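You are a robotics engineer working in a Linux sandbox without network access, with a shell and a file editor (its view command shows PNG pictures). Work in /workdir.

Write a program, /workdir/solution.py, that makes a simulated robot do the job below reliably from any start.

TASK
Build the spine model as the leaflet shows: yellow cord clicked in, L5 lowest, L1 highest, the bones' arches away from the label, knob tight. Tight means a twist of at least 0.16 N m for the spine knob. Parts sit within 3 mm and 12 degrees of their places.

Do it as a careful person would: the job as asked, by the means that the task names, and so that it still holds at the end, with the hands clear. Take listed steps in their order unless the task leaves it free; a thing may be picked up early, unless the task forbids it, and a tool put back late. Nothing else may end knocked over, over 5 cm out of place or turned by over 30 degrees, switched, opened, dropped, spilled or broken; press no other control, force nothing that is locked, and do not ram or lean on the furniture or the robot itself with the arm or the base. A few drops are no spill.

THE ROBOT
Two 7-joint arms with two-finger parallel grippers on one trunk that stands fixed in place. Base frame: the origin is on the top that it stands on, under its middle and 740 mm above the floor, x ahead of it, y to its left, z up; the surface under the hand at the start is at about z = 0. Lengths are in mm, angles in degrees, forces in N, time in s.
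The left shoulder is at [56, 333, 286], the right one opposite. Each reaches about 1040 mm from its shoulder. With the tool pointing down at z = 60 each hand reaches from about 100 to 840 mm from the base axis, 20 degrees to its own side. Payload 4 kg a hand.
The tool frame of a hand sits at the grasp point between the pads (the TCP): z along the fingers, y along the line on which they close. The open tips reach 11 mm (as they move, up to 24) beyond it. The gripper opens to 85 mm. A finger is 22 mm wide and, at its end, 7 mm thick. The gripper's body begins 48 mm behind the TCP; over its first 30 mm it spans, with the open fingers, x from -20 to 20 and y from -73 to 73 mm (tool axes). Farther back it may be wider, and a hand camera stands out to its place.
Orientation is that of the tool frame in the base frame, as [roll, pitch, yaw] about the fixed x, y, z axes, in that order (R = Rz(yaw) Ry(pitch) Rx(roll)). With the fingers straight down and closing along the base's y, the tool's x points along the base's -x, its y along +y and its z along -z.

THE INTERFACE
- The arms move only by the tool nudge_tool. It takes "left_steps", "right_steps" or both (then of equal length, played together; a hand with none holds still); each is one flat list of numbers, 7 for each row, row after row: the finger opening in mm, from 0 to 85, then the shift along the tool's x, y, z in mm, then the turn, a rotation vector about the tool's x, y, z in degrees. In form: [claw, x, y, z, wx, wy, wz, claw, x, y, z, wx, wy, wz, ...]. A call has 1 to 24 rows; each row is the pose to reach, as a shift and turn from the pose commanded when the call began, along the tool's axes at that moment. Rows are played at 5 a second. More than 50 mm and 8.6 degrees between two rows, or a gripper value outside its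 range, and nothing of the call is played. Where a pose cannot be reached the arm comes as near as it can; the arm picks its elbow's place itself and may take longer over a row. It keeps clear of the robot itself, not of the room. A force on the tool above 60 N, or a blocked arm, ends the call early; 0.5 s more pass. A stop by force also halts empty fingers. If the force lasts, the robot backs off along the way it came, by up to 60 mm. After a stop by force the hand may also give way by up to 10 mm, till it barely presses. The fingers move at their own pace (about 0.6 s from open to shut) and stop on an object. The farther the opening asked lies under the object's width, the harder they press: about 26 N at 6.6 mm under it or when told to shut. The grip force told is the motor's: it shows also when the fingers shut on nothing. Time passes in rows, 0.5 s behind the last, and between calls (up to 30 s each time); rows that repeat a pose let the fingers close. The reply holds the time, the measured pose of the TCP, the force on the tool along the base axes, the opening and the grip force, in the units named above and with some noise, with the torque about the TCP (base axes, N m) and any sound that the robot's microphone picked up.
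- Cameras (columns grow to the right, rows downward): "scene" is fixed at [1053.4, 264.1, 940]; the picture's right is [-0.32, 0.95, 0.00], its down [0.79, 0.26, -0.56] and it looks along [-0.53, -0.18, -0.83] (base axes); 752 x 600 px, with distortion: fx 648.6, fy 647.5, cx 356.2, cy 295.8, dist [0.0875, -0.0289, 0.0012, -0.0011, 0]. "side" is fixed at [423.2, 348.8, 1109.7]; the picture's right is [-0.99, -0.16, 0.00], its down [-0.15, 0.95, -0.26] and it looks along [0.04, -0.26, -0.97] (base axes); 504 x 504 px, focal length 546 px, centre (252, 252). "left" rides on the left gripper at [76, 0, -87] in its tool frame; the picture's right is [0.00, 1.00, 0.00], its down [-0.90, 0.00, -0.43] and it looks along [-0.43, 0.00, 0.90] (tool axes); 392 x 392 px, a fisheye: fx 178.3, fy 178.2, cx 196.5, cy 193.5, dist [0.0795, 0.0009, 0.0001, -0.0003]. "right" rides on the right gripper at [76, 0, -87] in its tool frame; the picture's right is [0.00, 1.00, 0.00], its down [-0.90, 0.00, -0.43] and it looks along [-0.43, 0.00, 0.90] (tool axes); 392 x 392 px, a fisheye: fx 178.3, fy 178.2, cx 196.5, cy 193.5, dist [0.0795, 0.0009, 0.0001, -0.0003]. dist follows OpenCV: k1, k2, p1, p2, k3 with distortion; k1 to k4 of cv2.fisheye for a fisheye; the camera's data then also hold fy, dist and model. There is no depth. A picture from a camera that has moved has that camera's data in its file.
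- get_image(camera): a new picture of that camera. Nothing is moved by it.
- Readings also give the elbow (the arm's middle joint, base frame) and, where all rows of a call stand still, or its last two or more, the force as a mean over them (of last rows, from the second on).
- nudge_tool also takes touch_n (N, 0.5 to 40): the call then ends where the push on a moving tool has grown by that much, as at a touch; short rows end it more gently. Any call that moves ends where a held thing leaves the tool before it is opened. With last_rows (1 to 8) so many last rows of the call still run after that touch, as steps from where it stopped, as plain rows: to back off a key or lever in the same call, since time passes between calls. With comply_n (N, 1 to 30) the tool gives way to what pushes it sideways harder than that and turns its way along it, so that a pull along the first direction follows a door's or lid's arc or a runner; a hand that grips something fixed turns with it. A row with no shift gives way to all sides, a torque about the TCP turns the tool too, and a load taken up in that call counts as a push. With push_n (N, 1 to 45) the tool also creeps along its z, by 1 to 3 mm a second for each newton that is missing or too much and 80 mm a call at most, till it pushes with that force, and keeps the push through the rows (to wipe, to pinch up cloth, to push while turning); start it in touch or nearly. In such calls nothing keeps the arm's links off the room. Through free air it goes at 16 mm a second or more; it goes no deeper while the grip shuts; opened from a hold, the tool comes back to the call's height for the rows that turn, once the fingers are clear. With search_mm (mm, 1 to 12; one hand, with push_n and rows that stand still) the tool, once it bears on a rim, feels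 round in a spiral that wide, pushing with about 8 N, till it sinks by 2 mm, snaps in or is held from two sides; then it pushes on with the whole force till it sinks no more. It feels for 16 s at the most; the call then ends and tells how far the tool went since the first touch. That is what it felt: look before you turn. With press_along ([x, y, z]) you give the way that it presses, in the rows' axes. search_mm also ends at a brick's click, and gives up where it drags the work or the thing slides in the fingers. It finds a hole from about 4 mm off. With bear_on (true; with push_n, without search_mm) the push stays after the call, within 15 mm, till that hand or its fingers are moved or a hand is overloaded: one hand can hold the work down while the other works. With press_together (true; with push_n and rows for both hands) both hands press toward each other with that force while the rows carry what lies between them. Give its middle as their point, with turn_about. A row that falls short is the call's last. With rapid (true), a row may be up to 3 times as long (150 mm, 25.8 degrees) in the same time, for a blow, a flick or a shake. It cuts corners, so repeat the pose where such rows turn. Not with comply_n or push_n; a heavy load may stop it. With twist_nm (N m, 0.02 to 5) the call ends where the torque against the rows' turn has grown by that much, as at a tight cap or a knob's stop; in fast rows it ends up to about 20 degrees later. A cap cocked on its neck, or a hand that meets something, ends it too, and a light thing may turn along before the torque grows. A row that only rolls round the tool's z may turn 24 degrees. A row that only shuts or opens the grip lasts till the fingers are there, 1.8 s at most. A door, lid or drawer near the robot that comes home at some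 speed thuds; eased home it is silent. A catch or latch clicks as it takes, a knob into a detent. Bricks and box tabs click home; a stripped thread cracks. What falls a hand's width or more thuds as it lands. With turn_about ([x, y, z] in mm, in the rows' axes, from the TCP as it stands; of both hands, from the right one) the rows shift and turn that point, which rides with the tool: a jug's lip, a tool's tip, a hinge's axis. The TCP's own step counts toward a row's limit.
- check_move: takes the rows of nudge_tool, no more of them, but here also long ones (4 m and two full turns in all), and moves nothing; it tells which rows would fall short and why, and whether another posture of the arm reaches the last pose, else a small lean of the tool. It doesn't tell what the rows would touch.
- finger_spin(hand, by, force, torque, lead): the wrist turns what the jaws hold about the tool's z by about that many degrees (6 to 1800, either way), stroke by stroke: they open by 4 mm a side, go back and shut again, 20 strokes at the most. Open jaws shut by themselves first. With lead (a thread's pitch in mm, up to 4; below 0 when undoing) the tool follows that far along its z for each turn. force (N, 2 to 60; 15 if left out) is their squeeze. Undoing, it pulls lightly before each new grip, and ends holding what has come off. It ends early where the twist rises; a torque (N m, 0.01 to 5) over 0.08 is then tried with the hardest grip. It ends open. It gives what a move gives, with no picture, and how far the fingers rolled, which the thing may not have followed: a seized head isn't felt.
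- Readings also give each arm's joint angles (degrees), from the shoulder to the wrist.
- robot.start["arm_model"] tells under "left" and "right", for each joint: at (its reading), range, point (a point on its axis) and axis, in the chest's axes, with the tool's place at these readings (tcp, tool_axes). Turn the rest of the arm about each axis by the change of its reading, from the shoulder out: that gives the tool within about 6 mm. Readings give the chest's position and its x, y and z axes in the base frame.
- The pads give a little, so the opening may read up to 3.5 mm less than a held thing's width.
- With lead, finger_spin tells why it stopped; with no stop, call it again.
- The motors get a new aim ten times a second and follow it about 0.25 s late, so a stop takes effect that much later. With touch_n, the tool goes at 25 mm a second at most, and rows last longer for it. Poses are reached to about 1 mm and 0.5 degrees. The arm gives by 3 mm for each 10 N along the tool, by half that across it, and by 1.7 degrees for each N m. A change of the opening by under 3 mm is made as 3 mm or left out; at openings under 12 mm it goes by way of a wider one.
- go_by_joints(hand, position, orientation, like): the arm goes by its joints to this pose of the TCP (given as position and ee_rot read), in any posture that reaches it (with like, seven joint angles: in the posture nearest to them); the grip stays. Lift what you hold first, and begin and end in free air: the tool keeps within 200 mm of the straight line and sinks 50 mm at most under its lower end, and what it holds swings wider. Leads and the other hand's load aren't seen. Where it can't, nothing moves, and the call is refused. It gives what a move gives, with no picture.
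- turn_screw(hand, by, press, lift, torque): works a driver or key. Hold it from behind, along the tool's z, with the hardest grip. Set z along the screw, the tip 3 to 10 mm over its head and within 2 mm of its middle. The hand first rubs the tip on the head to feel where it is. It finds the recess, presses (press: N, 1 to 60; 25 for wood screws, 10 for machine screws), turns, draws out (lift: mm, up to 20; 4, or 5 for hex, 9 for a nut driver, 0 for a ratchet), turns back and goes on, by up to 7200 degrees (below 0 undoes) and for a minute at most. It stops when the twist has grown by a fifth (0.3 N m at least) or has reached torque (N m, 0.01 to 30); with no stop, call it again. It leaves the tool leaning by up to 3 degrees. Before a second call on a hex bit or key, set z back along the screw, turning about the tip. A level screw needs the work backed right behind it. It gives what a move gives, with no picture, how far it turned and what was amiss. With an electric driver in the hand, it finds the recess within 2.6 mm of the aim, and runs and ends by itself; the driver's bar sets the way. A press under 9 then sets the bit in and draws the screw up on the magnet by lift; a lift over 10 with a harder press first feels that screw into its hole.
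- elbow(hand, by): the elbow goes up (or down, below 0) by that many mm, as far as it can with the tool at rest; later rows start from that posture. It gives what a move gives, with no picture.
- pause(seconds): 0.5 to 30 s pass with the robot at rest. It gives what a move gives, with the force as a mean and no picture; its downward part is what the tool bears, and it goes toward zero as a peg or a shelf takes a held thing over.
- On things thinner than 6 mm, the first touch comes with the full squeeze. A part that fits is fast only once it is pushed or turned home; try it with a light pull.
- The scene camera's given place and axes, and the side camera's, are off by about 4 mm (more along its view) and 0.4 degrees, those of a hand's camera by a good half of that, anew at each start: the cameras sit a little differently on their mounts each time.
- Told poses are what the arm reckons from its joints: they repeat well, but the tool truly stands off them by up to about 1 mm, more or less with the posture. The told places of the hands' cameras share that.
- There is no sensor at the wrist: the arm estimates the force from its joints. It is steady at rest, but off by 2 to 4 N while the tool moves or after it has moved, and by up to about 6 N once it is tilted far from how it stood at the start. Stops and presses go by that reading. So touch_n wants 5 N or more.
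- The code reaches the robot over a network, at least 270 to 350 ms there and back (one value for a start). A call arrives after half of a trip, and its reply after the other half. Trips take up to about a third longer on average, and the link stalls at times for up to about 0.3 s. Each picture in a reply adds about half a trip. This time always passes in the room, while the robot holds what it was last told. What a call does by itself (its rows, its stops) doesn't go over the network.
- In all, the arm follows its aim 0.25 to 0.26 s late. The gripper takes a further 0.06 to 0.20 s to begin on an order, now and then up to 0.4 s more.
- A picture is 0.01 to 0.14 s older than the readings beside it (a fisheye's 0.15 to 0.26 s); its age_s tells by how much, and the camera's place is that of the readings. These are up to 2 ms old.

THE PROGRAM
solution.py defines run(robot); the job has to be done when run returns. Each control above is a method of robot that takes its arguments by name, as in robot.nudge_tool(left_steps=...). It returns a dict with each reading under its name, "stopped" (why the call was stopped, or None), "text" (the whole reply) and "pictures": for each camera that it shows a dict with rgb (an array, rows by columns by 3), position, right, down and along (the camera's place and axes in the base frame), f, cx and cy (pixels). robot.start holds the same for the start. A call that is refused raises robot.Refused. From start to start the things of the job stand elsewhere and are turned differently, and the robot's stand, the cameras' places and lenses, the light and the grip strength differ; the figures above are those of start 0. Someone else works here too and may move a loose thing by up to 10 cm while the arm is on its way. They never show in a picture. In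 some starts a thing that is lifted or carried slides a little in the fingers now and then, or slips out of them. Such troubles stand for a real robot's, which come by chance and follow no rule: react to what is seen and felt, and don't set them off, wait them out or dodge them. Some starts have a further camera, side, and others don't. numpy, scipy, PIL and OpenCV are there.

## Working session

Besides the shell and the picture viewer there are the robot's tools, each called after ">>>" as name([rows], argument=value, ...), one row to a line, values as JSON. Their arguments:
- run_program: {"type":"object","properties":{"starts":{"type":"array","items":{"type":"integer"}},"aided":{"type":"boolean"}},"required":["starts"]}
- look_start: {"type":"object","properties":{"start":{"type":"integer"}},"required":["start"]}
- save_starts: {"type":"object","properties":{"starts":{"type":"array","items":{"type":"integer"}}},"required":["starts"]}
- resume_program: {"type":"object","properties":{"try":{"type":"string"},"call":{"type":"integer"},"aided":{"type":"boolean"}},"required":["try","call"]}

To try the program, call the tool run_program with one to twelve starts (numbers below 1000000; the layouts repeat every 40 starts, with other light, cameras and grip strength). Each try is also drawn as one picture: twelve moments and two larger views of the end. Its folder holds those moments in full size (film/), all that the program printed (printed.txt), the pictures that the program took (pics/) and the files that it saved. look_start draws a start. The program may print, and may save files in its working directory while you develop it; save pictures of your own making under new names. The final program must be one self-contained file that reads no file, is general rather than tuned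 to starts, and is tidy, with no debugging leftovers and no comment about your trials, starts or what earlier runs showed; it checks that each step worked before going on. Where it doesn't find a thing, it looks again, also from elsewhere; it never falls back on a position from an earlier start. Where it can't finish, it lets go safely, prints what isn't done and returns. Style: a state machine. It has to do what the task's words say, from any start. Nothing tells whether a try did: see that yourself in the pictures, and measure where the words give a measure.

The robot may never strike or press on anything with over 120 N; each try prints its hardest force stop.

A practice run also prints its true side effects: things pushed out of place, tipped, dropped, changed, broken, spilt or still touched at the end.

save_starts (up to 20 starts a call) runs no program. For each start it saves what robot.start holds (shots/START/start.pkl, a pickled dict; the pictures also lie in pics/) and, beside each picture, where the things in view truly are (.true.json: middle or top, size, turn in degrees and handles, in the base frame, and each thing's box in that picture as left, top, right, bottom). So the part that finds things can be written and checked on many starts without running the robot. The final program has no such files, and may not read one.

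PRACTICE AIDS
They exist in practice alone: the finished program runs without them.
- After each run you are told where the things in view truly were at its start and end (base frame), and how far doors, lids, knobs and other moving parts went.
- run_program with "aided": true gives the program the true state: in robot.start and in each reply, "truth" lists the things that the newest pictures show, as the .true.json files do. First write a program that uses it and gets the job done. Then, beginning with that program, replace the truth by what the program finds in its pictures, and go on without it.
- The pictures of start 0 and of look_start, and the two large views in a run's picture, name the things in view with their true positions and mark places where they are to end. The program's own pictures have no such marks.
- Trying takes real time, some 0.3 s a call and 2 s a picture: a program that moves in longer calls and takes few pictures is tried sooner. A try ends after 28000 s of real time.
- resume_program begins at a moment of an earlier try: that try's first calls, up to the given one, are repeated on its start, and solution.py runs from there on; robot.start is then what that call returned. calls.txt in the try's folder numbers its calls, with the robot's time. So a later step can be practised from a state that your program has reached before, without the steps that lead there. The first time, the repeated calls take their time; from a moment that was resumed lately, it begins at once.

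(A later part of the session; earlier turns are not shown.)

>>> run_program(starts=[83,84,85,86,87,88,89,90,91,92,93,94])

```text
start 83: the program ran to its end; ended at 1083 s after 431 calls; force stops 0; side effects: none; picture: runs/029_start83/film.png
truly, at the start (base frame, mm): spine stand middle [340.0, -75.0, 121.0], turned 99.0 degrees; sacrum middle [300.0, 208.0, 18.0], turned 8.0 degrees; spinal disc middle [135.0, -241.0, 5.0], turned 52.0 degrees; vertebra middle [714.0, 184.0, 15.0], turned -51.0 degrees; spinal disc middle [152.0, 212.0, 5.0], turned -92.0 degrees; vertebra middle [549.0, 17.0, 15.0], turned -23.0 degrees; spinal disc middle [425.0, 183.0, 5.0], turned 113.0 degrees; vertebra middle [532.0, 193.0, 15.0], turned -132.0 degrees; spinal disc middle [76.0, 120.0, 5.0], turned -139.0 degrees; vertebra middle [494.0, -113.0, 15.0], turned 94.0 degrees; spinal disc middle [51.0, -222.0, 5.0], turned -137.0 degrees; vertebra middle [802.0, 42.0, 15.0], turned -16.0 degrees; spinal disc middle [371.0, 91.0, 5.0], turned -9.0 degrees; yellow nerve cord middle [155.0, 28.0, 96.0], turned -69.0 degrees; spine knob middle [235.0, 20.0, 8.0], turned 88.0 degrees; leaflet middle [632.0, -277.0, 133.0], turned -179.0 degrees
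truly, at the end (base frame, mm): spine stand middle [340.0, -75.0, 121.0], turned 99.0 degrees; sacrum middle [329.0, -77.0, 38.0], turned 101.0 degrees; spinal disc middle [340.0, -75.0, 225.0], turned 100.0 degrees; vertebra middle [316.0, -78.0, 80.0], turned 96.0 degrees; spinal disc middle [340.0, -75.0, 159.0], turned -81.0 degrees; vertebra middle [316.0, -81.0, 113.0], turned 103.0 degrees; spinal disc middle [340.0, -75.0, 93.0], turned 100.0 degrees; vertebra middle [315.0, -78.0, 146.0], turned 97.0 degrees; spinal disc middle [341.0, -75.0, 126.0], turned 99.0 degrees; vertebra middle [315.0, -79.0, 179.0], turned 99.0 degrees; spinal disc middle [340.0, -75.0, 192.0], turned -81.0 degrees; vertebra middle [315.0, -79.0, 212.0], turned 99.0 degrees; spinal disc middle [340.0, -75.0, 61.0], turned 101.0 degrees; yellow nerve cord middle [312.0, -81.0, 134.0], turned -58.0 degrees; spine knob middle [340.0, -75.0, 238.0], turned -166.0 degrees; muscle stimulator middle [195.0, -790.0, 37.0], turned 0.0 degrees
Setback in carry: the L2 has slipped from the fingers.
The spine model is built.
Setback in finish: the left arm did not get where it was sent.

start 84: the program ran to its end; ended at 959 s after 361 calls; force stops 0; side effects: none; picture: runs/029_start84/film.png
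truly, at the start (base frame, mm): spine stand middle [559.0, 190.0, 121.0], turned -82.0 degrees; sacrum middle [248.0, 192.0, 18.0], turned -104.0 degrees; spinal disc middle [285.0, -68.0, 5.0], turned 169.0 degrees; vertebra middle [703.0, 142.0, 15.0], turned -109.0 degrees; spinal disc middle [92.0, -5.0, 5.0], turned -59.0 degrees; vertebra middle [702.0, -52.0, 15.0], turned 174.0 degrees; spinal disc middle [175.0, -66.0, 5.0], turned -176.0 degrees; vertebra middle [442.0, -122.0, 15.0], turned 10.0 degrees; spinal disc middle [410.0, 78.0, 5.0], turned -38.0 degrees; vertebra middle [572.0, -59.0, 15.0], turned -112.0 degrees; spinal disc middle [487.0, 47.0, 5.0], turned 85.0 degrees; vertebra middle [856.0, 44.0, 15.0], turned -5.0 degrees; spinal disc middle [396.0, -9.0, 5.0], turned -70.0 degrees; yellow nerve cord middle [298.0, 43.0, 96.0], turned -107.0 degrees; spine knob middle [353.0, -126.0, 8.0], turned 58.0 degrees; leaflet middle [716.0, -295.0, 133.0], turned 177.0 degrees
truly, at the end (base frame, mm): spine stand middle [559.0, 190.0, 121.0], turned -82.0 degrees; sacrum middle [570.0, 191.0, 38.0], turned -83.0 degrees; spinal disc middle [559.0, 190.0, 159.0], turned 98.0 degrees; vertebra middle [583.0, 196.0, 80.0], turned -76.0 degrees; spinal disc middle [558.0, 190.0, 225.0], turned 99.0 degrees; vertebra middle [584.0, 193.0, 113.0], turned -82.0 degrees; spinal disc middle [559.0, 190.0, 192.0], turned 100.0 degrees; vertebra middle [584.0, 193.0, 146.0], turned -82.0 degrees; spinal disc middle [559.0, 190.0, 93.0], turned 97.0 degrees; vertebra middle [584.0, 194.0, 179.0], turned -81.0 degrees; spinal disc middle [559.0, 190.0, 61.0], turned -76.0 degrees; vertebra middle [584.0, 194.0, 212.0], turned -81.0 degrees; spinal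 disc middle [559.0, 190.0, 126.0], turned 98.0 degrees; yellow nerve cord middle [587.0, 193.0, 134.0], turned 81.0 degrees; spine knob middle [559.0, 190.0, 238.0], turned -135.0 degrees; muscle stimulator middle [245.0, -790.0, 37.0], turned 0.0 degrees
The spine model is built.

start 85: the program ran to its end; ended at 1150 s after 436 calls; force stops 0; side effects: none; picture: runs/029_start85/film.png
truly, at the start (base frame, mm): spine stand middle [438.0, 188.0, 121.0], turned -106.0 degrees; sacrum middle [402.0, -90.0, 18.0], turned -10.0 degrees; spinal disc middle [626.0, 158.0, 5.0], turned 103.0 degrees; vertebra middle [642.0, 273.0, 15.0], turned 2.0 degrees; spinal disc middle [294.0, 201.0, 5.0], turned 23.0 degrees; vertebra middle [745.0, -58.0, 15.0], turned 164.0 degrees; spinal disc middle [292.0, 84.0, 5.0], turned -9.0 degrees; vertebra middle [598.0, 36.0, 15.0], turned 175.0 degrees; spinal disc middle [348.0, -221.0, 5.0], turned 3.0 degrees; vertebra middle [545.0, -109.0, 15.0], turned 93.0 degrees; spinal disc middle [236.0, -178.0, 5.0], turned -65.0 degrees; vertebra middle [883.0, -71.0, 15.0], turned 39.0 degrees; spinal disc middle [193.0, 143.0, 5.0], turned 84.0 degrees; yellow nerve cord middle [283.0, -20.0, 96.0], turned -95.0 degrees; spine knob middle [421.0, 1.0, 8.0], turned 177.0 degrees; cord block middle [283.0, -20.0, 16.0], turned 175.0 degrees
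truly, at the end (base frame, mm): spine stand middle [438.0, 188.0, 121.0], turned -105.0 degrees; sacrum middle [449.0, 185.0, 38.0], turned -106.0 degrees; spinal disc middle [437.0, 188.0, 126.0], turned -107.0 degrees; vertebra middle [462.0, 183.0, 80.0], turned -101.0 degrees; spinal disc middle [438.0, 188.0, 61.0], turned -106.0 degrees; vertebra middle [462.0, 180.0, 113.0], turned -107.0 degrees; spinal disc middle [438.0, 188.0, 93.0], turned -108.0 degrees; vertebra middle [462.0, 180.0, 146.0], turned -107.0 degrees; spinal disc middle [438.0, 187.0, 225.0], turned 74.0 degrees; vertebra middle [462.0, 179.0, 179.0], turned -109.0 degrees; spinal disc middle [438.0, 187.0, 192.0], turned 74.0 degrees; vertebra middle [463.0, 181.0, 212.0], turned -105.0 degrees; spinal disc middle [438.0, 188.0, 159.0], turned -107.0 degrees; yellow nerve cord middle [465.0, 180.0, 134.0], turned 70.0 degrees; spine knob middle [438.0, 188.0, 238.0], turned 40.0 degrees; muscle stimulator middle [245.0, -790.0, 37.0], turned 0.0 degrees
Setback in carry: the disc has slipped from the fingers.
The spine model is built.

start 86: the program ran to its end; ended at 1077 s after 416 calls; force stops 0; side effects: none; picture: runs/029_start86/film.png
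truly, at the start (base frame, mm): spine stand middle [429.0, -26.0, 121.0], turned 178.0 degrees; sacrum middle [395.0, 153.0, 18.0], turned 83.0 degrees; spinal disc middle [253.0, 109.0, 5.0], turned 16.0 degrees; vertebra middle [720.0, 84.0, 15.0], turned 10.0 degrees; spinal disc middle [320.0, -157.0, 5.0], turned -121.0 degrees; vertebra middle [722.0, -73.0, 15.0], turned -148.0 degrees; spinal disc middle [124.0, 100.0, 5.0], turned 67.0 degrees; vertebra middle [584.0, 61.0, 15.0], turned -167.0 degrees; spinal disc middle [265.0, 202.0, 5.0], turned 147.0 degrees; vertebra middle [595.0, -55.0, 15.0], turned -170.0 degrees; spinal disc middle [521.0, 168.0, 5.0], turned -119.0 degrees; vertebra middle [877.0, -85.0, 15.0], turned -58.0 degrees; spinal disc middle [222.0, 0.0, 5.0], turned -47.0 degrees; yellow nerve cord middle [181.0, -105.0, 96.0], turned -60.0 degrees; spine knob middle [299.0, 40.0, 8.0], turned 127.0 degrees; leaflet middle [620.0, -288.0, 133.0], turned 178.0 degrees
truly, at the end (base frame, mm): spine stand middle [429.0, -26.0, 121.0], turned 178.0 degrees; sacrum middle [429.0, -37.0, 38.0], turned 177.0 degrees; spinal disc middle [430.0, -25.0, 159.0], turned -2.0 degrees; vertebra middle [429.0, -51.0, 80.0], turned 178.0 degrees; spinal disc middle [429.0, -26.0, 61.0], turned 177.0 degrees; vertebra middle [429.0, -51.0, 113.0], turned 178.0 degrees; spinal disc middle [429.0, -25.0, 225.0], turned 178.0 degrees; vertebra middle [429.0, -51.0, 146.0], turned 179.0 degrees; spinal disc middle [429.0, -25.0, 192.0], turned 180.0 degrees; vertebra middle [429.0, -51.0, 179.0], turned 180.0 degrees; spinal disc middle [429.0, -26.0, 126.0], turned -2.0 degrees; vertebra middle [429.0, -51.0, 212.0], turned 178.0 degrees; spinal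 disc middle [430.0, -26.0, 93.0], turned -2.0 degrees; yellow nerve cord middle [428.0, -54.0, 134.0], turned 30.0 degrees; spine knob middle [429.0, -26.0, 238.0], turned -95.0 degrees; muscle stimulator middle [245.0, -790.0, 37.0], turned 0.0 degrees
Setback in approach: the sacrum is not where it was.
The spine model is built.

start 87: the program ran to its end; ended at 937 s after 368 calls; force stops 0; side effects: none; picture: runs/029_start87/film.png
truly, at the start (base frame, mm): spine stand middle [488.0, 38.0, 121.0], turned -171.0 degrees; sacrum middle [130.0, 76.0, 18.0], turned 134.0 degrees; spinal disc middle [621.0, -80.0, 5.0], turned 113.0 degrees; vertebra middle [486.0, 202.0, 15.0], turned 92.0 degrees; spinal disc middle [331.0, 3.0, 5.0], turned 133.0 degrees; vertebra middle [755.0, -34.0, 15.0], turned 84.0 degrees; spinal disc middle [289.0, -244.0, 5.0], turned -21.0 degrees; vertebra middle [723.0, 84.0, 15.0], turned 107.0 degrees; spinal disc middle [305.0, -92.0, 5.0], turned -152.0 degrees; vertebra middle [505.0, -115.0, 15.0], turned -161.0 degrees; spinal disc middle [280.0, 221.0, 5.0], turned 117.0 degrees; vertebra middle [849.0, 97.0, 15.0], turned -172.0 degrees; spinal disc middle [291.0, 85.0, 5.0], turned -5.0 degrees; yellow nerve cord middle [226.0, -61.0, 96.0], turned -89.0 degrees; spine knob middle [152.0, -105.0, 8.0], turned -73.0 degrees; leaflet middle [686.0, -284.0, 133.0], turned 180.0 degrees
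truly, at the end (base frame, mm): spine stand middle [488.0, 38.0, 121.0], turned -171.0 degrees; sacrum middle [491.0, 27.0, 38.0], turned -166.0 degrees; spinal disc middle [488.0, 38.0, 93.0], turned -173.0 degrees; vertebra middle [494.0, 14.0, 80.0], turned -165.0 degrees; spinal disc middle [488.0, 38.0, 61.0], turned -168.0 degrees; vertebra middle [493.0, 13.0, 113.0], turned -169.0 degrees; spinal disc middle [488.0, 38.0, 225.0], turned -169.0 degrees; vertebra middle [491.0, 13.0, 146.0], turned -173.0 degrees; spinal disc middle [488.0, 38.0, 159.0], turned 8.0 degrees; vertebra middle [492.0, 13.0, 179.0], turned -172.0 degrees; spinal disc middle [488.0, 38.0, 192.0], turned -171.0 degrees; vertebra middle [492.0, 12.0, 212.0], turned -170.0 degrees; spinal disc middle [488.0, 37.0, 126.0], turned -171.0 degrees; yellow nerve cord middle [495.0, 11.0, 134.0], turned 12.0 degrees; spine knob middle [488.0, 38.0, 238.0], turned 73.0 degrees; muscle stimulator middle [295.0, -790.0, 37.0], turned 0.0 degrees
The spine model is built.

start 88: the program ran to its end; ended at 1268 s after 498 calls; force stops 0; side effects: none; picture: runs/029_start88/film.png
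truly, at the start (base frame, mm): spine stand middle [422.0, 29.0, 121.0], turned -179.0 degrees; sacrum middle [274.0, -139.0, 18.0], turned -67.0 degrees; spinal disc middle [265.0, 1.0, 5.0], turned -129.0 degrees; vertebra middle [631.0, 42.0, 15.0], turned -106.0 degrees; spinal disc middle [219.0, 256.0, 5.0], turned 166.0 degrees; vertebra middle [745.0, 236.0, 15.0], turned 163.0 degrees; spinal disc middle [300.0, 184.0, 5.0], turned 163.0 degrees; vertebra middle [788.0, 39.0, 15.0], turned 176.0 degrees; spinal disc middle [426.0, 204.0, 5.0], turned -122.0 degrees; vertebra middle [564.0, -94.0, 15.0], turned 7.0 degrees; spinal disc middle [254.0, 114.0, 5.0], turned -77.0 degrees; vertebra middle [598.0, 187.0, 15.0], turned -85.0 degrees; spinal disc middle [82.0, 138.0, 5.0], turned 155.0 degrees; yellow nerve cord middle [172.0, -43.0, 96.0], turned -120.0 degrees; spine knob middle [165.0, -139.0, 8.0], turned 177.0 degrees; cord block middle [172.0, -43.0, 16.0], turned 150.0 degrees
truly, at the end (base frame, mm): spine stand middle [422.0, 29.0, 121.0], turned -179.0 degrees; sacrum middle [423.0, 18.0, 38.0], turned -178.0 degrees; spinal disc middle [422.0, 29.0, 61.0], turned -2.0 degrees; vertebra middle [425.0, 4.0, 80.0], turned -174.0 degrees; spinal disc middle [423.0, 29.0, 192.0], turned -179.0 degrees; vertebra middle [422.0, 4.0, 113.0], turned -179.0 degrees; spinal disc middle [423.0, 29.0, 159.0], turned -179.0 degrees; vertebra middle [425.0, 4.0, 146.0], turned -173.0 degrees; spinal disc middle [422.0, 29.0, 93.0], turned 0.0 degrees; vertebra middle [423.0, 3.0, 179.0], turned -179.0 degrees; spinal disc middle [422.0, 29.0, 126.0], turned 3.0 degrees; vertebra middle [424.0, 3.0, 212.0], turned -178.0 degrees; spinal disc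 middle [423.0, 29.0, 225.0], turned -178.0 degrees; yellow nerve cord middle [424.0, 1.0, 134.0], turned -29.0 degrees; spine knob middle [422.0, 29.0, 238.0], turned -43.0 degrees; muscle stimulator middle [245.0, -790.0, 37.0], turned 0.0 degrees
Setback in approach: the L5 is not where it was.
Setback in calibrate: the camera's pictures do not agree.
Setback in carry: the L1 has slipped from the fingers.
Setback in pick: the L1 has slipped from the fingers.
The spine model is built.

start 89: the program ran to its end; ended at 1281 s after 651 calls; force stops 0; side effects: none; picture: runs/029_start89/film.png
truly, at the start (base frame, mm): spine stand middle [239.0, 213.0, 121.0], turned 22.0 degrees; sacrum middle [515.0, -51.0, 18.0], turned 3.0 degrees; spinal disc middle [398.0, 87.0, 5.0], turned 81.0 degrees; vertebra middle [796.0, 201.0, 15.0], turned -59.0 degrees; spinal disc middle [443.0, 175.0, 5.0], turned -153.0 degrees; vertebra middle [761.0, -11.0, 15.0], turned -162.0 degrees; spinal disc middle [228.0, -223.0, 5.0], turned 70.0 degrees; vertebra middle [499.0, 60.0, 15.0], turned 63.0 degrees; spinal disc middle [661.0, 116.0, 5.0], turned -4.0 degrees; vertebra middle [629.0, -99.0, 15.0], turned 172.0 degrees; spinal disc middle [422.0, -111.0, 5.0], turned 124.0 degrees; vertebra middle [903.0, 57.0, 15.0], turned -169.0 degrees; spinal disc middle [225.0, -9.0, 5.0], turned -103.0 degrees; yellow nerve cord middle [305.0, 49.0, 96.0], turned -72.0 degrees; spine knob middle [252.0, -71.0, 8.0], turned 13.0 degrees; leaflet middle [651.0, -267.0, 133.0], turned 179.0 degrees
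truly, at the end (base frame, mm): spine stand middle [239.0, 213.0, 121.0], turned 22.0 degrees; sacrum middle [235.0, 223.0, 38.0], turned 22.0 degrees; spinal disc middle [239.0, 213.0, 61.0], turned 28.0 degrees; vertebra middle [230.0, 236.0, 80.0], turned 22.0 degrees; spinal disc middle [240.0, 213.0, 93.0], turned -158.0 degrees; vertebra middle [231.0, 236.0, 113.0], turned 22.0 degrees; spinal disc middle [240.0, 213.0, 192.0], turned 23.0 degrees; vertebra middle [230.0, 236.0, 146.0], turned 22.0 degrees; spinal disc middle [240.0, 213.0, 225.0], turned 22.0 degrees; vertebra middle [230.0, 237.0, 179.0], turned 22.0 degrees; spinal disc middle [240.0, 214.0, 159.0], turned 22.0 degrees; vertebra middle [230.0, 237.0, 212.0], turned 22.0 degrees; spinal disc middle [240.0, 214.0, 126.0], turned -158.0 degrees; yellow nerve cord middle [229.0, 239.0, 134.0], turned -139.0 degrees; spine knob middle [239.0, 213.0, 238.0], turned -98.0 degrees; muscle stimulator middle [295.0, -790.0, 37.0], turned 0.0 degrees
Setback in choose: the L5 is out of reach.
The spine model is built.

start 90: the program ran to its end; ended at 972 s after 357 calls; force stops 0; side effects: none; picture: runs/029_start90/film.png
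truly, at the start (base frame, mm): spine stand middle [440.0, 30.0, 121.0], turned 180.0 degrees; sacrum middle [374.0, -105.0, 18.0], turned 110.0 degrees; spinal disc middle [234.0, 178.0, 5.0], turned 53.0 degrees; vertebra middle [499.0, 170.0, 15.0], turned 78.0 degrees; spinal disc middle [216.0, -18.0, 5.0], turned -176.0 degrees; vertebra middle [584.0, 41.0, 15.0], turned -12.0 degrees; spinal disc middle [328.0, 8.0, 5.0], turned 29.0 degrees; vertebra middle [660.0, 217.0, 15.0], turned 121.0 degrees; spinal disc middle [67.0, 88.0, 5.0], turned 136.0 degrees; vertebra middle [572.0, -82.0, 15.0], turned -89.0 degrees; spinal disc middle [282.0, -114.0, 5.0], turned -129.0 degrees; vertebra middle [772.0, -120.0, 15.0], turned -103.0 degrees; spinal disc middle [322.0, 117.0, 5.0], turned 49.0 degrees; yellow nerve cord middle [139.0, -36.0, 96.0], turned -70.0 degrees; spine knob middle [244.0, 89.0, 8.0], turned -91.0 degrees; cord block middle [139.0, -36.0, 16.0], turned -160.0 degrees
truly, at the end (base frame, mm): spine stand middle [441.0, 31.0, 121.0], turned -179.0 degrees; sacrum middle [441.0, 20.0, 38.0], turned -179.0 degrees; spinal disc middle [441.0, 31.0, 126.0], turned 179.0 degrees; vertebra middle [442.0, 6.0, 80.0], turned -179.0 degrees; spinal disc middle [441.0, 30.0, 159.0], turned 1.0 degrees; vertebra middle [441.0, 6.0, 113.0], turned -179.0 degrees; spinal disc middle [441.0, 31.0, 225.0], turned -179.0 degrees; vertebra middle [442.0, 6.0, 146.0], turned -179.0 degrees; spinal disc middle [441.0, 31.0, 192.0], turned 178.0 degrees; vertebra middle [441.0, 5.0, 179.0], turned -179.0 degrees; spinal disc middle [441.0, 31.0, 93.0], turned 1.0 degrees; vertebra middle [441.0, 5.0, 212.0], turned -179.0 degrees; spinal disc middle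 [440.0, 31.0, 61.0], turned -179.0 degrees; yellow nerve cord middle [441.0, 3.0, 134.0], turned 22.0 degrees; spine knob middle [441.0, 31.0, 238.0], turned 53.0 degrees; muscle stimulator middle [245.0, -790.0, 37.0], turned 0.0 degrees
The spine model is built.

start 91: the program ran to its end; ended at 972 s after 373 calls; force stops 0; side effects: none; picture: runs/029_start91/film.png
truly, at the start (base frame, mm): spine stand middle [443.0, 164.0, 121.0], turned 139.0 degrees; sacrum middle [308.0, -205.0, 18.0], turned -94.0 degrees; spinal disc middle [308.0, 203.0, 5.0], turned -43.0 degrees; vertebra middle [873.0, 131.0, 15.0], turned -22.0 degrees; spinal disc middle [343.0, 15.0, 5.0], turned -173.0 degrees; vertebra middle [612.0, 218.0, 15.0], turned -82.0 degrees; spinal disc middle [182.0, 217.0, 5.0], turned 10.0 degrees; vertebra middle [518.0, -5.0, 15.0], turned 54.0 degrees; spinal disc middle [307.0, -99.0, 5.0], turned -144.0 degrees; vertebra middle [683.0, -36.0, 15.0], turned 30.0 degrees; spinal disc middle [175.0, 71.0, 5.0], turned 63.0 degrees; vertebra middle [816.0, -41.0, 15.0], turned -12.0 degrees; spinal disc middle [303.0, 129.0, 5.0], turned -163.0 degrees; yellow nerve cord middle [218.0, -58.0, 96.0], turned -85.0 degrees; spine knob middle [119.0, -71.0, 8.0], turned -13.0 degrees; leaflet middle [663.0, -253.0, 133.0], turned 172.0 degrees
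truly, at the end (base frame, mm): spine stand middle [443.0, 164.0, 121.0], turned 139.0 degrees; sacrum middle [437.0, 155.0, 38.0], turned 143.0 degrees; spinal disc middle [444.0, 164.0, 61.0], turned -41.0 degrees; vertebra middle [427.0, 145.0, 80.0], turned 140.0 degrees; spinal disc middle [443.0, 164.0, 126.0], turned -40.0 degrees; vertebra middle [427.0, 145.0, 113.0], turned 140.0 degrees; spinal disc middle [444.0, 164.0, 192.0], turned -41.0 degrees; vertebra middle [427.0, 145.0, 146.0], turned 140.0 degrees; spinal disc middle [444.0, 164.0, 225.0], turned -41.0 degrees; vertebra middle [427.0, 145.0, 179.0], turned 139.0 degrees; spinal disc middle [443.0, 164.0, 159.0], turned 139.0 degrees; vertebra middle [427.0, 145.0, 212.0], turned 139.0 degrees; spinal disc middle [443.0, 164.0, 93.0], turned -40.0 degrees; yellow nerve cord middle [427.0, 142.0, 134.0], turned -37.0 degrees; spine knob middle [443.0, 164.0, 238.0], turned 81.0 degrees; muscle stimulator middle [245.0, -790.0, 37.0], turned 0.0 degrees
The spine model is built.

start 92: the program ran to its end; ended at 1096 s after 421 calls; force stops 0; side effects: none; picture: runs/029_start92/film.png
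truly, at the start (base frame, mm): spine stand middle [391.0, 104.0, 121.0], turned 93.0 degrees; sacrum middle [136.0, 239.0, 18.0], turned 84.0 degrees; spinal disc middle [278.0, 165.0, 5.0], turned 151.0 degrees; vertebra middle [318.0, -117.0, 15.0], turned -9.0 degrees; spinal disc middle [406.0, -49.0, 5.0], turned 81.0 degrees; vertebra middle [676.0, 161.0, 15.0], turned -33.0 degrees; spinal disc middle [142.0, -167.0, 5.0], turned 106.0 degrees; vertebra middle [530.0, 35.0, 15.0], turned -72.0 degrees; spinal disc middle [152.0, 103.0, 5.0], turned -111.0 degrees; vertebra middle [515.0, -101.0, 15.0], turned 171.0 degrees; spinal disc middle [285.0, -207.0, 5.0], turned -176.0 degrees; vertebra middle [680.0, 32.0, 15.0], turned 100.0 degrees; spinal disc middle [269.0, 86.0, 5.0], turned 38.0 degrees; yellow nerve cord middle [181.0, 7.0, 96.0], turned -118.0 degrees; spine knob middle [105.0, -26.0, 8.0], turned -6.0 degrees; leaflet middle [621.0, -303.0, 133.0], turned -179.0 degrees
truly, at the end (base frame, mm): spine stand middle [391.0, 104.0, 121.0], turned 93.0 degrees; sacrum middle [380.0, 103.0, 38.0], turned 93.0 degrees; spinal disc middle [391.0, 104.0, 61.0], turned 93.0 degrees; vertebra middle [366.0, 104.0, 80.0], turned 92.0 degrees; spinal disc middle [391.0, 104.0, 93.0], turned 92.0 degrees; vertebra middle [366.0, 102.0, 113.0], turned 95.0 degrees; spinal disc middle [391.0, 104.0, 192.0], turned 95.0 degrees; vertebra middle [366.0, 102.0, 146.0], turned 93.0 degrees; spinal disc middle [391.0, 104.0, 126.0], turned -85.0 degrees; vertebra middle [365.0, 104.0, 179.0], turned 89.0 degrees; spinal disc middle [391.0, 104.0, 159.0], turned -90.0 degrees; vertebra middle [365.0, 103.0, 212.0], turned 92.0 degrees; spinal disc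 middle [391.0, 104.0, 225.0], turned 93.0 degrees; yellow nerve cord middle [363.0, 102.0, 134.0], turned -114.0 degrees; spine knob middle [391.0, 104.0, 238.0], turned 133.0 degrees; muscle stimulator middle [195.0, -790.0, 37.0], turned 0.0 degrees
Setback in pick: the grip on the disc is 0.0 mm wide.
Setback in carry: the disc has slipped from the fingers.
The spine model is built.

start 93: the program ran to its end; ended at 964 s after 375 calls; force stops 0; side effects: none; picture: runs/029_start93/film.png
truly, at the start (base frame, mm): spine stand middle [472.0, 34.0, 121.0], turned 177.0 degrees; sacrum middle [325.0, -55.0, 18.0], turned 176.0 degrees; spinal disc middle [254.0, 161.0, 5.0], turned 83.0 degrees; vertebra middle [709.0, 146.0, 15.0], turned -163.0 degrees; spinal disc middle [321.0, 27.0, 5.0], turned 91.0 degrees; vertebra middle [749.0, -59.0, 15.0], turned -153.0 degrees; spinal disc middle [325.0, -150.0, 5.0], turned -155.0 degrees; vertebra middle [529.0, 214.0, 15.0], turned -25.0 degrees; spinal disc middle [159.0, 141.0, 5.0], turned -129.0 degrees; vertebra middle [626.0, -22.0, 15.0], turned 169.0 degrees; spinal disc middle [508.0, -162.0, 5.0], turned -94.0 degrees; vertebra middle [885.0, 56.0, 15.0], turned -179.0 degrees; spinal disc middle [364.0, 161.0, 5.0], turned -7.0 degrees; yellow nerve cord middle [226.0, -87.0, 96.0], turned -118.0 degrees; spine knob middle [256.0, 89.0, 8.0], turned -1.0 degrees; leaflet middle [819.0, -246.0, 133.0], turned -175.0 degrees
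truly, at the end (base frame, mm): spine stand middle [472.0, 34.0, 121.0], turned 177.0 degrees; sacrum middle [472.0, 23.0, 38.0], turned 177.0 degrees; spinal disc middle [472.0, 34.0, 192.0], turned 176.0 degrees; vertebra middle [472.0, 9.0, 80.0], turned 177.0 degrees; spinal disc middle [473.0, 34.0, 61.0], turned 177.0 degrees; vertebra middle [471.0, 8.0, 113.0], turned 175.0 degrees; spinal disc middle [472.0, 34.0, 159.0], turned -4.0 degrees; vertebra middle [470.0, 8.0, 146.0], turned 176.0 degrees; spinal disc middle [472.0, 34.0, 225.0], turned -8.0 degrees; vertebra middle [471.0, 8.0, 179.0], turned 177.0 degrees; spinal disc middle [472.0, 33.0, 126.0], turned -180.0 degrees; vertebra middle [469.0, 8.0, 212.0], turned 172.0 degrees; spinal disc middle [473.0, 34.0, 93.0], turned 177.0 degrees; yellow nerve cord middle [472.0, 6.0, 134.0], turned -29.0 degrees; spine knob middle [472.0, 34.0, 238.0], turned -148.0 degrees; muscle stimulator middle [295.0, -790.0, 37.0], turned 0.0 degrees
The spine model is built.

start 94: the program ran to its end; ended at 1261 s after 482 calls; force stops 0; side effects: none; picture: runs/029_start94/film.png
truly, at the start (base frame, mm): spine stand middle [418.0, 12.0, 121.0], turned 177.0 degrees; sacrum middle [305.0, -123.0, 18.0], turned -124.0 degrees; spinal disc middle [223.0, 203.0, 5.0], turned 52.0 degrees; vertebra middle [491.0, 278.0, 15.0], turned 1.0 degrees; spinal disc middle [391.0, 215.0, 5.0], turned 148.0 degrees; vertebra middle [716.0, 74.0, 15.0], turned 179.0 degrees; spinal disc middle [220.0, -162.0, 5.0], turned 86.0 degrees; vertebra middle [562.0, 117.0, 15.0], turned 161.0 degrees; spinal disc middle [418.0, -192.0, 5.0], turned -155.0 degrees; vertebra middle [609.0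, -44.0, 15.0], turned 153.0 degrees; spinal disc middle [392.0, 110.0, 5.0], turned 1.0 degrees; vertebra middle [755.0, -53.0, 15.0], turned -54.0 degrees; spinal disc middle [104.0, 5.0, 5.0], turned 108.0 degrees; yellow nerve cord middle [244.0, 51.0, 96.0], turned -83.0 degrees; spine knob middle [313.0, 153.0, 8.0], turned 136.0 degrees; leaflet middle [686.0, -242.0, 133.0], turned 175.0 degrees
truly, at the end (base frame, mm): spine stand middle [419.0, 12.0, 121.0], turned 177.0 degrees; sacrum middle [419.0, 1.0, 38.0], turned 179.0 degrees; spinal disc middle [418.0, 12.0, 159.0], turned 178.0 degrees; vertebra middle [417.0, -12.0, 80.0], turned 178.0 degrees; spinal disc middle [418.0, 12.0, 93.0], turned 175.0 degrees; vertebra middle [416.0, -13.0, 113.0], turned 175.0 degrees; spinal disc middle [418.0, 12.0, 126.0], turned 175.0 degrees; vertebra middle [417.0, -13.0, 146.0], turned 177.0 degrees; spinal disc middle [419.0, 12.0, 225.0], turned -3.0 degrees; vertebra middle [417.0, -13.0, 179.0], turned 177.0 degrees; spinal disc middle [418.0, 12.0, 61.0], turned 1.0 degrees; vertebra middle [418.0, -14.0, 212.0], turned 179.0 degrees; spinal disc middle [419.0, 12.0, 192.0], turned 178.0 degrees; yellow nerve cord middle [418.0, -16.0, 134.0], turned 8.0 degrees; spine knob middle [419.0, 12.0, 238.0], turned 1.0 degrees; muscle stimulator middle [245.0, -790.0, 37.0], turned 0.0 degrees
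Setback in carry: the L2 has slipped from the fingers.
Setback in carry: the L2 has slipped from the fingers.
Setback in carry: the disc has slipped from the fingers.
Setback in carry: the L1 has slipped from the fingers.
The spine model is built.
```

```bash
cd /workdir; cp solution.py good_029.py; cp -r src src_bak5; for s in 83 88 89 92; do echo == $s; ls runs/029_start$s | tr '\n' ' '; echo; done; grep -h -E "SETBACK|SLIP|BUG|search|MOVED" runs/029_start*/*.txt runs/029_start*/*.log 2>/dev/null | cut -c1-200 | head -80; cat devhooks.py | head -60
```

```text
== 83
calls.txt film film.png log.txt pics pics.pkl printed.txt solution.py 
== 88
calls.txt film film.png log.txt pics pics.pkl printed.txt solution.py 
== 89
calls.txt film film.png log.txt pics pics.pkl printed.txt solution.py 
== 92
calls.txt film film.png log.txt pics pics.pkl printed.txt solution.py 
526 p58 SLIP L2 [479.0 32.1 46.8] 0.00
526 p58 SETBACK carry the L2 has slipped from the fingers 
1083 p95 SETBACK finish the left arm did not get where it was sent 
421 p44 SLIP disc [625.9 160.8 44.7] 22.4
421 p44 SETBACK carry the disc has slipped from the fingers 
123 p14 SETBACK approach the sacrum is not where it was 
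232 p27 SETBACK approach the L5 is not where it was 
615 p74 SETBACK calibrate the camera's pictures do not agree 
794 p93 SLIP L1 [588.6 -61.2 134.1] 0.00
794 p93 SETBACK carry the L1 has slipped from the fingers 
875 p103 SLIP L1 [590.0 -67.9 44.4] 0.00
875 p103 SETBACK pick the L1 has slipped from the fingers 
235 p24 SETBACK choose the L5 is out of reach 
306 p33 SETBACK pick the grip on the disc is 0.0 mm wide 
610 p67 SLIP disc [272.4 -25.4 64.6] 0.00
610 p67 SETBACK carry the disc has slipped from the fingers 
896 p95 search [-1.28 -0.25 235.3] [-4.00 -3.90 6.80]
763 p81 search [-1.00 -0.94 235.7] [0.80 -2.00 8.80]
524 p59 SLIP L2 [564.9 -14.0 230.0] 0.00
524 p59 SETBACK carry the L2 has slipped from the fingers 
615 p69 SLIP L2 [573.5 16.3 45.6] 16.0
615 p69 SETBACK carry the L2 has slipped from the fingers 
744 p83 SLIP disc [248.1 -107.2 44.1] 0.00
744 p83 SETBACK carry the disc has slipped from the fingers 
853 p97 SLIP L1 [610.9 -41.7 46.1] 0.00
853 p97 SETBACK carry the L1 has slipped from the fingers 


import pickle as _pk, traceback as _tb, time as _tm
_LOG, _PICS, _J = [], [], {}


def _f(v):
    if isinstance(v, (float, np.floating)): return f"{v:.2f}" if abs(v) < 10 else f"{v:.1f}"
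    if isinstance(v, np.ndarray): return "[" + " ".join(_f(float(x)) for x in v.ravel()) + "]"
    if isinstance(v, (list, tuple)): return "(" + " ".join(_f(x) for x in v) + ")"
    return str(v)


def note(*a):
    j = _J.get('j')
    t = max(float(x.reply.get('time', 0)) for x in j.arms) if j else 0
    _LOG.append(f"{t:.0f} p{len(_PICS) - 1} " + " ".join(_f(x) for x in a))
    if not j: print(_LOG[-1])
    else: open('log.txt', 'a').write(_LOG[-1] + "\n")


_look = Arm.look
def _look2(self):
    P = _look(self); j = _J['j']
    d = dict(P.data); d['rgb'] = cv2.imencode('.png', np.ascontiguousarray(d['rgb']))[1]
    pl = lambda q: None if q is None else (q.p.copy(), q.R.copy())
    _PICS.append(dict(pic=d, arm=self.name, mount=self.mount.copy(), width=self.width(), pose=self.measured(), state=_J.get('s'),
                      built=len(j.layout.built), stand=pl(j.layout.stand), hold=pl(j.hold), shape=j.plan and j.plan.thing.shape.name,
                      place=j.plan and pl(j.plan.thing.place), loose=[(t.shape.name, pl(t.place)) for t in j.layout.loose]))
    return P
Arm.look = _look2

_follow = Arm.follow
def _follow2(self, *a, **k):
    ok = _follow(self, *a, **k)
    extra = [x for x in self.reply['text'].split('chest axes')[-1].split('\n')[1:] if x and 'changed by as much' not in x]
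    if extra: note('  reply', _J.get('s'), self.measured()[0], self.width(), [x[:150] for x in extra])
    return ok
Arm.follow = _follow2

def _wrap_state(name):
    f = getattr(Job, name)
    def g(self):
        _J['s'] = name
        try: return f(self)
        except Exception as e:
            note("SETBACK", name, e, "" if isinstance(e, (Setback, self.robot.Refused)) else "BUG " + _tb.format_exc()); raise
    setattr(Job, name, g)
for _s in State:
    if _s is not State.END: _wrap_state(_s.name.lower())


def run(robot):
    j = _J['j'] = Job(robot); t0 = _tm.time()
    try:
        j.run()
    except Exception:
        print(_tb.format_exc()[-900:]); note(_tb.format_exc())
    note('real', _tm.time() - t0)
    _pk.dump(_PICS, open('pics.pkl', 'wb'))
```

```bash
cd /workdir; cat src/10_motion.py
```

```text
"""Builds the spine model: finds the parts with the hand cameras and threads them on in the leaflet's order."""
from contextlib import suppress
from enum import Enum, auto
from itertools import islice, product

import cv2
import numpy as np
from scipy import ndimage
from scipy.optimize import least_squares, linear_sum_assignment, minimize
from scipy.spatial import cKDTree, distance
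from scipy.spatial.transform import Rotation

UP = np.array([0.0, 0.0, 1.0])
FINGERS_DOWN = np.diag([-1.0, 1.0, -1.0])
TRAVEL_Z = 305.0
HIGH_Z = 380.0


def turn(axis, degrees):
    return Rotation.from_euler(axis, degrees, degrees=True).as_matrix()


def heading(degrees):
    return np.array([np.cos(np.radians(degrees)), np.sin(np.radians(degrees)), 0.0])


def bearing(vector):
    return float(np.degrees(np.arctan2(vector[1], vector[0])))


def wrap(degrees, period=360.0):
    return (degrees + period / 2) % period - period / 2


def at(point, z):
    return np.array([point[0], point[1], z], float)


def apart(a, b):
    return float(np.hypot(a[0] - b[0], a[1] - b[1]))


class Setback(Exception):
    """A step did not work; the state machine decides how to go on."""


class Pose:
    """A tool pose. The camera looks along yaw; a positive tilt swings the fingers that way."""

    def __init__(self, p, yaw, tilt=0.0):
        self.p, self.yaw, self.tilt = np.array(p, float), float(yaw), float(tilt)
        self.R = turn("z", yaw) @ turn("y", -tilt) @ FINGERS_DOWN

    def moved(self, shift):
        return Pose(self.p + shift, self.yaw, self.tilt)

    def level(self, z):
        return Pose(at(self.p, z), self.yaw, self.tilt)

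    def back(self, distance):
        return self.moved(-distance * self.R[:, 2])


def pose_like(p, R, yaw):
    """The pose nearest to the axes R, with its yaw on the turn nearest to the given one."""
    yaw += wrap(bearing(R[:, 1]) - 90 - yaw)
    return Pose(p, yaw, np.degrees(np.arctan2(R[:, 2] @ heading(yaw), -R[2, 2])))


def line(a, b, step=45.0):
    n = int(np.ceil(max(np.linalg.norm(b.p - a.p) / step, np.hypot(b.yaw - a.yaw, b.tilt - a.tilt) / 8.2, 1)))
    return [Pose(a.p + t * (b.p - a.p), a.yaw + t * (b.yaw - a.yaw), a.tilt + t * (b.tilt - a.tilt))
            for t in np.arange(1, n + 1) / n]


class Arm:
    """One arm. Keeps track of the commanded pose and plays paths as rows."""

    def __init__(self, robot, name):
        self.robot, self.name = robot, name
        self.sign = 1 if name == "left" else -1
        model = robot.start["arm_model"][name]
        joints = np.array(model["point"]) + robot.start["chest position"]
        self.shoulder = at(joints[0], joints[1][2])
        self.upper_arm, self.forearm = np.linalg.norm(joints[[3, 5]] - joints[[1, 3]], axis=1)
        self.span = self.upper_arm + self.forearm - 8
        self.hand_length = np.linalg.norm(np.array(model["tcp"]) - model["point"][5])
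        self.parking = Pose(at(self.shoulder, HIGH_Z) + 470 * heading(self.sign * 62), self.sign * 212)
        self.reply = robot.start
        self.opening = 85.0
        self.mount = np.zeros(6)
        self.parked = self.calibrated = False
        self.adopt()

    def read(self, name):
        return np.array(self.reply[f"{self.name}_{name}"], float)

    def measured(self):
        return self.read("position"), turn("xyz", self.read("ee_rot"))

    def adopt(self):
        """Takes the measured pose as the commanded one."""
        p, self.R = self.measured()
        roll = 165 - self.read("joint angles")[6]
        self.pose = pose_like(p, self.R, bearing(p - self.shoulder) + self.sign * roll)

    def roll(self, pose):
        """How far the wrist is wound: 0 with the camera toward the shoulder, usable from about 10 to 330."""
        return self.sign * (pose.yaw - bearing(pose.p - self.shoulder))

    def wound(self, pose):
        """The same pose with its yaw on the turn that the wrist can take."""
        roll = self.roll(pose)
        return Pose(pose.p, pose.yaw + self.sign * (wrap(roll - 170) + 170 - roll), pose.tilt)

    def wrist(self, pose):
        return pose.back(self.hand_length).p

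    def stretch(self, pose):
        return float(np.linalg.norm(self.wrist(pose) - self.shoulder))

    def reaches(self, pose):
        return (self.stretch(pose) < self.span - 3 and apart(self.wrist(pose), self.shoulder) > 225
                and abs(wrap(self.roll(pose) - 170)) < 168)

    def links(self, pose):
        """Points along the upper arm and the forearm, with the elbow somewhat short of its highest."""
        length, wrist = self.stretch(pose), self.wrist(pose)
        way = (wrist - self.shoulder) / length
        along = (length ** 2 + self.upper_arm ** 2 - self.forearm ** 2) / (2 * length)
        rise = (UP - way[2] * way) / np.linalg.norm(UP - way[2] * way)
        elbow = self.shoulder + along * way + 0.7 * np.sqrt(max(self.upper_arm ** 2 - along ** 2, 0)) * rise
        return np.r_[np.linspace(self.shoulder, elbow, 14)[3:], np.linspace(elbow, wrist, 12)]

    def above(self, pose, z=TRAVEL_Z):
        """The pose raised to z, drawn toward the shoulder as far as the reach demands."""
        pose = pose.level(z)
        inward = -heading(bearing(pose.p - self.shoulder))
        for _ in range(80):
            if self.stretch(pose) < self.span - 12:
                break
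            pose = pose.moved(5 * inward)
        return pose

    def arc(self, a, b, bow=0.0):
        """A swing about the shoulder, bowed to one side by so many millimetres."""
        ends = np.array([[apart(q.p, self.shoulder), bearing(q.p - self.shoulder), q.p[2], q.yaw, q.tilt]
                         for q in (a, b)])
        change = ends[1] - ends[0]
        length = np.linalg.norm([change[0], np.radians(change[1]) * ends[:, 0].max(), change[2]])
        n = int(np.ceil(max((length + np.pi * abs(bow)) / 45, np.hypot(change[3], change[4]) / 8.2, 1)))
        shares, aside = np.arange(1, n + 1) / n, bow * heading(bearing(b.p - a.p) + 90)
        return [Pose(at(self.shoulder, z) + r * heading(az) + np.sin(np.pi * share) * aside, yaw, tilt)
                for share, (r, az, z, yaw, tilt) in zip(shares, ends[0] + shares[:, None] * change)]

    def route(self, a, b):
        """Up to travel height, across, and down to b."""
        top_a = self.above(a, max(a.p[2], TRAVEL_Z))
        top_b = self.above(b, max(b.p[2], TRAVEL_Z))
        path = line(a, top_a) if np.linalg.norm(top_a.p - a.p) > 3 else []
        path += self.arc(top_a, top_b)
        return path + (line(top_b, b) if np.linalg.norm(top_b.p - b.p) > 0.1 else [])

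    def rows(self, path):
        """The path as 24 rows at most. Their rotation vectors run on past half a turn."""
        rows, spin = [], np.zeros(3)
        for q in path:
            short = Rotation.from_matrix(self.R.T @ q.R).as_rotvec(degrees=True)
            same = short * (1 + np.array([[0], [-360], [360]]) / (np.linalg.norm(short) + 1e-9))
            spin = same[np.argmin(np.linalg.norm(same - spin, axis=1))]
            rows.append([self.opening, *(self.R.T @ (q.p - self.pose.p)), *spin])
        kept = np.linspace(0, len(rows) - 1, 25)[1:].round().astype(int) if len(rows) > 24 else slice(None)
        return {f"{self.name}_steps": np.array(rows)[kept].ravel().tolist()}

    def can(self, path):
        """Asks the robot whether the arm can follow the path from where it is."""
        try:
            verdict = self.robot.check_move(**self.rows(path))["text"]
        except self.robot.Refused as refusal:
            verdict = f"would fall short: {refusal}"
        if "fall short" in verdict: note('  cannot', len(path), verdict[:260])  # DEV
        return "fall short" not in verdict

    def follow(self, path, opening=None, rest=1, **options):
        """Plays a path. Returns False where it ended early."""
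        if opening is not None:
            self.opening = float(opening)
        path = list(path) + [path[-1]] * rest
        self.parked = False
        for first in range(0, len(path), 24):
            part = path[first:first + 24]
            self.reply = self.robot.nudge_tool(**self.rows(part), **options)
            if self.reply["stopped"] or "out of reach" in self.reply["text"]:
                if not options: note('  short', self.name, part[-1].p, self.roll(part[-1]), part[-1].tilt, self.measured()[0], self.read('joint angles'), self.read('elbow'), self.reply['text'].split('chest axes')[-1][40:])  # DEV
                self.adopt()
                return False
            self.pose, self.R = part[-1], part[-1].R
        return True

    def mend_drift(self, tolerance):
        """At rest in free air, the measured position shows where the commanded one really is."""
        drift = self.read("position") - self.pose.p
        if np.linalg.norm(drift) > tolerance:
            note('  drift', self.name, drift)  # DEV
            self.pose = self.pose.moved(drift)

    def unfold(self, pose):
        """Goes to a high pose by the joints, into the elbow-up posture that all paths reckon with."""
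        pose = self.wound(pose)
        like = [-self.sign * bearing(pose.p - self.shoulder), 20, 0, 80, 0, 80, 180 - self.roll(pose)]
        self.reply = self.robot.go_by_joints(
            hand=self.name, position=pose.p.tolist(), like=like,
            orientation=Rotation.from_matrix(pose.R).as_euler("xyz", degrees=True).tolist())
        self.adopt()

    def raise_elbow(self):
        """Long rolls of the wrist swing the elbow aside; this brings it up again."""
        way, elbow = self.wrist(self.pose) - self.shoulder, self.read("elbow") - self.shoulder
        side = np.cross(UP, way)
        if abs(elbow @ side) > 0.7 * (elbow @ np.cross(way, side)) / np.linalg.norm(way):
            with suppress(self.robot.Refused):
                self.reply = self.robot.elbow(hand=self.name, by=300)

    def spin(self, degrees, **options):
        self.reply = self.robot.finger_spin(hand=self.name, by=degrees, **options)
        self.opening = min(self.width(), 85.0)
        self.adopt()
        return self.reply

    def go(self, pose, step=45.0, **options):
        return self.follow(line(self.pose, pose, step), **options)

    def move(self, path, **options):
        if not self.follow(path, **options):
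            raise Setback(f"the {self.name} arm did not get where it was sent")

    def travel(self, pose, **options):
        self.move(self.route(self.pose, pose), **options)
        self.mend_drift(2.5)
        self.raise_elbow()

    def rise(self):
        """Goes up to travel height, straight up at first. A tilted hand rights itself where the wrist demands it."""
        if self.pose.p[2] < TRAVEL_Z - 1:
            clear = self.pose.level(min(self.pose.p[2] + 90, TRAVEL_Z))
            clear = clear if self.reaches(clear) else self.pose
            upright = self.above(Pose(clear.p, clear.yaw))
            ways = [line(self.pose, clear, 30) + line(clear, top) for top in (self.above(clear), upright)]
            self.move(ways[0] if abs(clear.tilt) < 5 else next(filter(self.can, ways), line(self.pose, upright)))

    def park(self):
        """Swings the arm out to its own side, clear of the table."""
        if not self.parked:
            self.travel(self.parking)
            self.parked = True

    def grip(self, opening):
        self.follow([self.pose], opening=opening)
        return self.width()

    def width(self):
        return float(self.read("gripper_width"))

    def look(self):
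        """A picture from the hand's camera."""
        picture = self.robot.get_image(camera=self.name)["pictures"][self.name]
        return Picture(picture, self.mount, self.width())
```

```bash
cd /workdir; tail -8 runs/029_start83/log.txt | cut -c1-400; echo; sed -n '/^2[0-9][0-9] /p' runs/029_start89/log.txt | cut -c1-260 | head -50; grep -c cannot runs/029_start89/log.txt; echo; grep -B8 -A6 "0.0 mm wide" runs/029_start92/log.txt | cut -c1-260
```

```text
937 p94 spin 870.0  [340.6 -74.6 262.1] [-0.17 0.13 0.09]
1009 p94 spin 890.0  [340.0 -74.9 259.8] [-0.06 0.30 0.08]
1059 p94 spin 399.0 the twist at the wrist rose to the torque asked for [339.8 -74.8 259.3] [-0.26 0.17 0.14]
1071 p94 spin 2.00 the twist at the wrist rose to the torque asked for [340.1 -74.8 259.0] [-0.26 0.16 0.12]
1077 p95 seated knob 1.00 
1083 p95   short left [280.7 745.0 380.0] 150.0 0.00 [478.3 572.4 357.5] [-175.2 -45.5 -88.5 65.8 -48.4 107.4 46.1] [362.9 293.1 576.0] 0, 0.0, 1.0]]
1083 p95 SETBACK finish the left arm did not get where it was sent 
1083 p95 real 1604.4

204 p22 grip disc 48.8 [-0.33 0.76 1.02]
211 p23 stand [240.1 212.9 0.00] 0.53 [240.2 212.7 0.00] 21.9 1.00
211 p23 held disc 0.87 [-1.78 -0.22 2.02] [0.01 0.15 -0.36]
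213 p23   drift right [-1.43 0.06 -0.40]
216 p23 stud disc [0.00 0.00] [1.01 0.19 231.7] [0.20 -2.90 1.40]
220 p23 rod (0 0 0) [0.13 0.61 174.5] 174.6 [-0.30 1.30 0.30]
221 p23   reply thread [240.4 212.5 198.2] 58.4 (heard: thud)
225 p24 seated disc 0.88 
235 p24   drift right [3.45 0.89 1.90]
235 p24   rejected L5 left True 270 -15 True 223.2
235 p24   rejected L5 left True 170 -15 True 118.5
235 p24   rejected L5 right True 270 -35 True 184.6
235 p24   rejected L5 right True 262 -35 True 192.6
235 p24   rejected L5 right True 278 -35 True 176.5
235 p24   rejected L5 right True 270 -42 True 184.6
235 p24   rejected L5 right True 262 -42 True 192.6
235 p24   rejected L5 right True 278 -42 True 176.5
235 p24   rejected L5 right True 270 -49 True 184.6
235 p24   rejected L5 right True 262 -49 True 192.6
235 p24   rejected L5 right True 278 -49 True 176.5
235 p24   rejected L5 right True 270 -56 True 184.6
235 p24   rejected L5 right True 286 -35 True 168.4
235 p24   rejected L5 right True 254 -35 True 200.7
235 p24   rejected L5 left True 270 -15 True 219.9
235 p24   rejected L5 left True 190 -15 True 143.5
235 p24   rejected L5 left True 262 -15 True 215.2
235 p24   rejected L5 left True 278 -15 True 231.2
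235 p24   rejected L5 left True 262 -15 True 211.9
235 p24   rejected L5 left True 198 -15 True 151.6
235 p24   rejected L5 left True 162 -15 True 110.5
235 p24   rejected L5 left True 178 -15 True 126.5
235 p24   rejected L5 left True 270 -25 True 223.3
235 p24   rejected L5 left True 270 -25 True 220.1
235 p24   rejected L5 left True 190 -25 True 143.5
235 p24   rejected L5 left True 170 -25 True 118.4
235 p24   rejected L5 left True 90 15 True 43.2
235 p24   rejected L5 left True -10 15 True 298.5
235 p24   rejected L5 left True 90 15 True 39.9
235 p24   rejected L5 left True 262 -25 True 215.3
235 p24   rejected L5 left True 278 -25 True 231.4
235 p24   rejected L5 left True 262 -25 True 212.0
235 p24   rejected L5 left True 278 -25 True 228.1
235 p24   rejected L5 left True 182 -25 True 135.4
235 p24   rejected L5 left True 198 -25 True 151.5
235 p24   rejected L5 left True 162 -25 True 110.4
235 p24   rejected L5 left True 178 -25 True 126.4
235 p24   rejected L5 left True 278 -15 True 228.0
235 p24   rejected L5 left True 82 15 True 35.2
235 p24   rejected L5 left True 98 15 True 51.2
235 p24   rejected L5 left True 82 15 True 31.9
13

278 p30 held L5 0.98 [-0.80 0.73 -0.33] [0.03 -0.09 0.46]
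283 p30 stud L5 [0.00 0.00] [-0.14 0.19 232.1] [0.10 -2.70 -0.50]
287 p30 rod (0 0 0) [-0.33 0.30 172.2] 172.5 [-1.30 -0.90 -1.00]
289 p30   reply thread [392.4 103.6 197.9] 65.9 (heard: thud)
292 p31 seated L5 0.98 0.19
292 p31 plan disc left  [0.00 0.00 5.00] 90.0 0.00 [406.0 -49.4 22.4] 218.7 [391.3 103.2 277.4] 217.4 5 16
300 p33 near disc [-0.04 0.18 0.00] -0.96 0.93
306 p33 grip disc 0.00 [0.43 -0.30 1.42]
306 p33 SETBACK pick the grip on the disc is 0.0 mm wide 
341 p41 stand [391.3 103.7 0.00] 0.67 [391.5 103.7 0.00] 92.3 1.00
341 p41 stand [391.3 103.7 0.00] 0.67 [391.5 103.7 0.00] 92.2 1.00
341 p41 survey 8 [391.5 103.7 0.00] 92.2 leaflet 0.90 [624.0 -208.0 0.00] 180.0 ((disc [284.2 -209.1]) (disc [141.7 -168.7]) (L3 [527.8 34.2]) (disc [413.6 -103.4]) (disc [150.7 102.7]) (disc [268.5 85.9]) (L2 [514.0 -98.9]) (L4 [673.9 157.9]) (L1 [682.0 32.0]
341 p41 plan disc left  [0.00 0.00 5.00] 90.0 0.00 [413.6 -103.4 22.4] 229.2 [391.5 103.7 277.4] 216.5 5 16
370 p42   drift left [1.02 -0.53 0.42]
370 p43 near disc [0.02 0.30 0.00] -1.13 0.93
```

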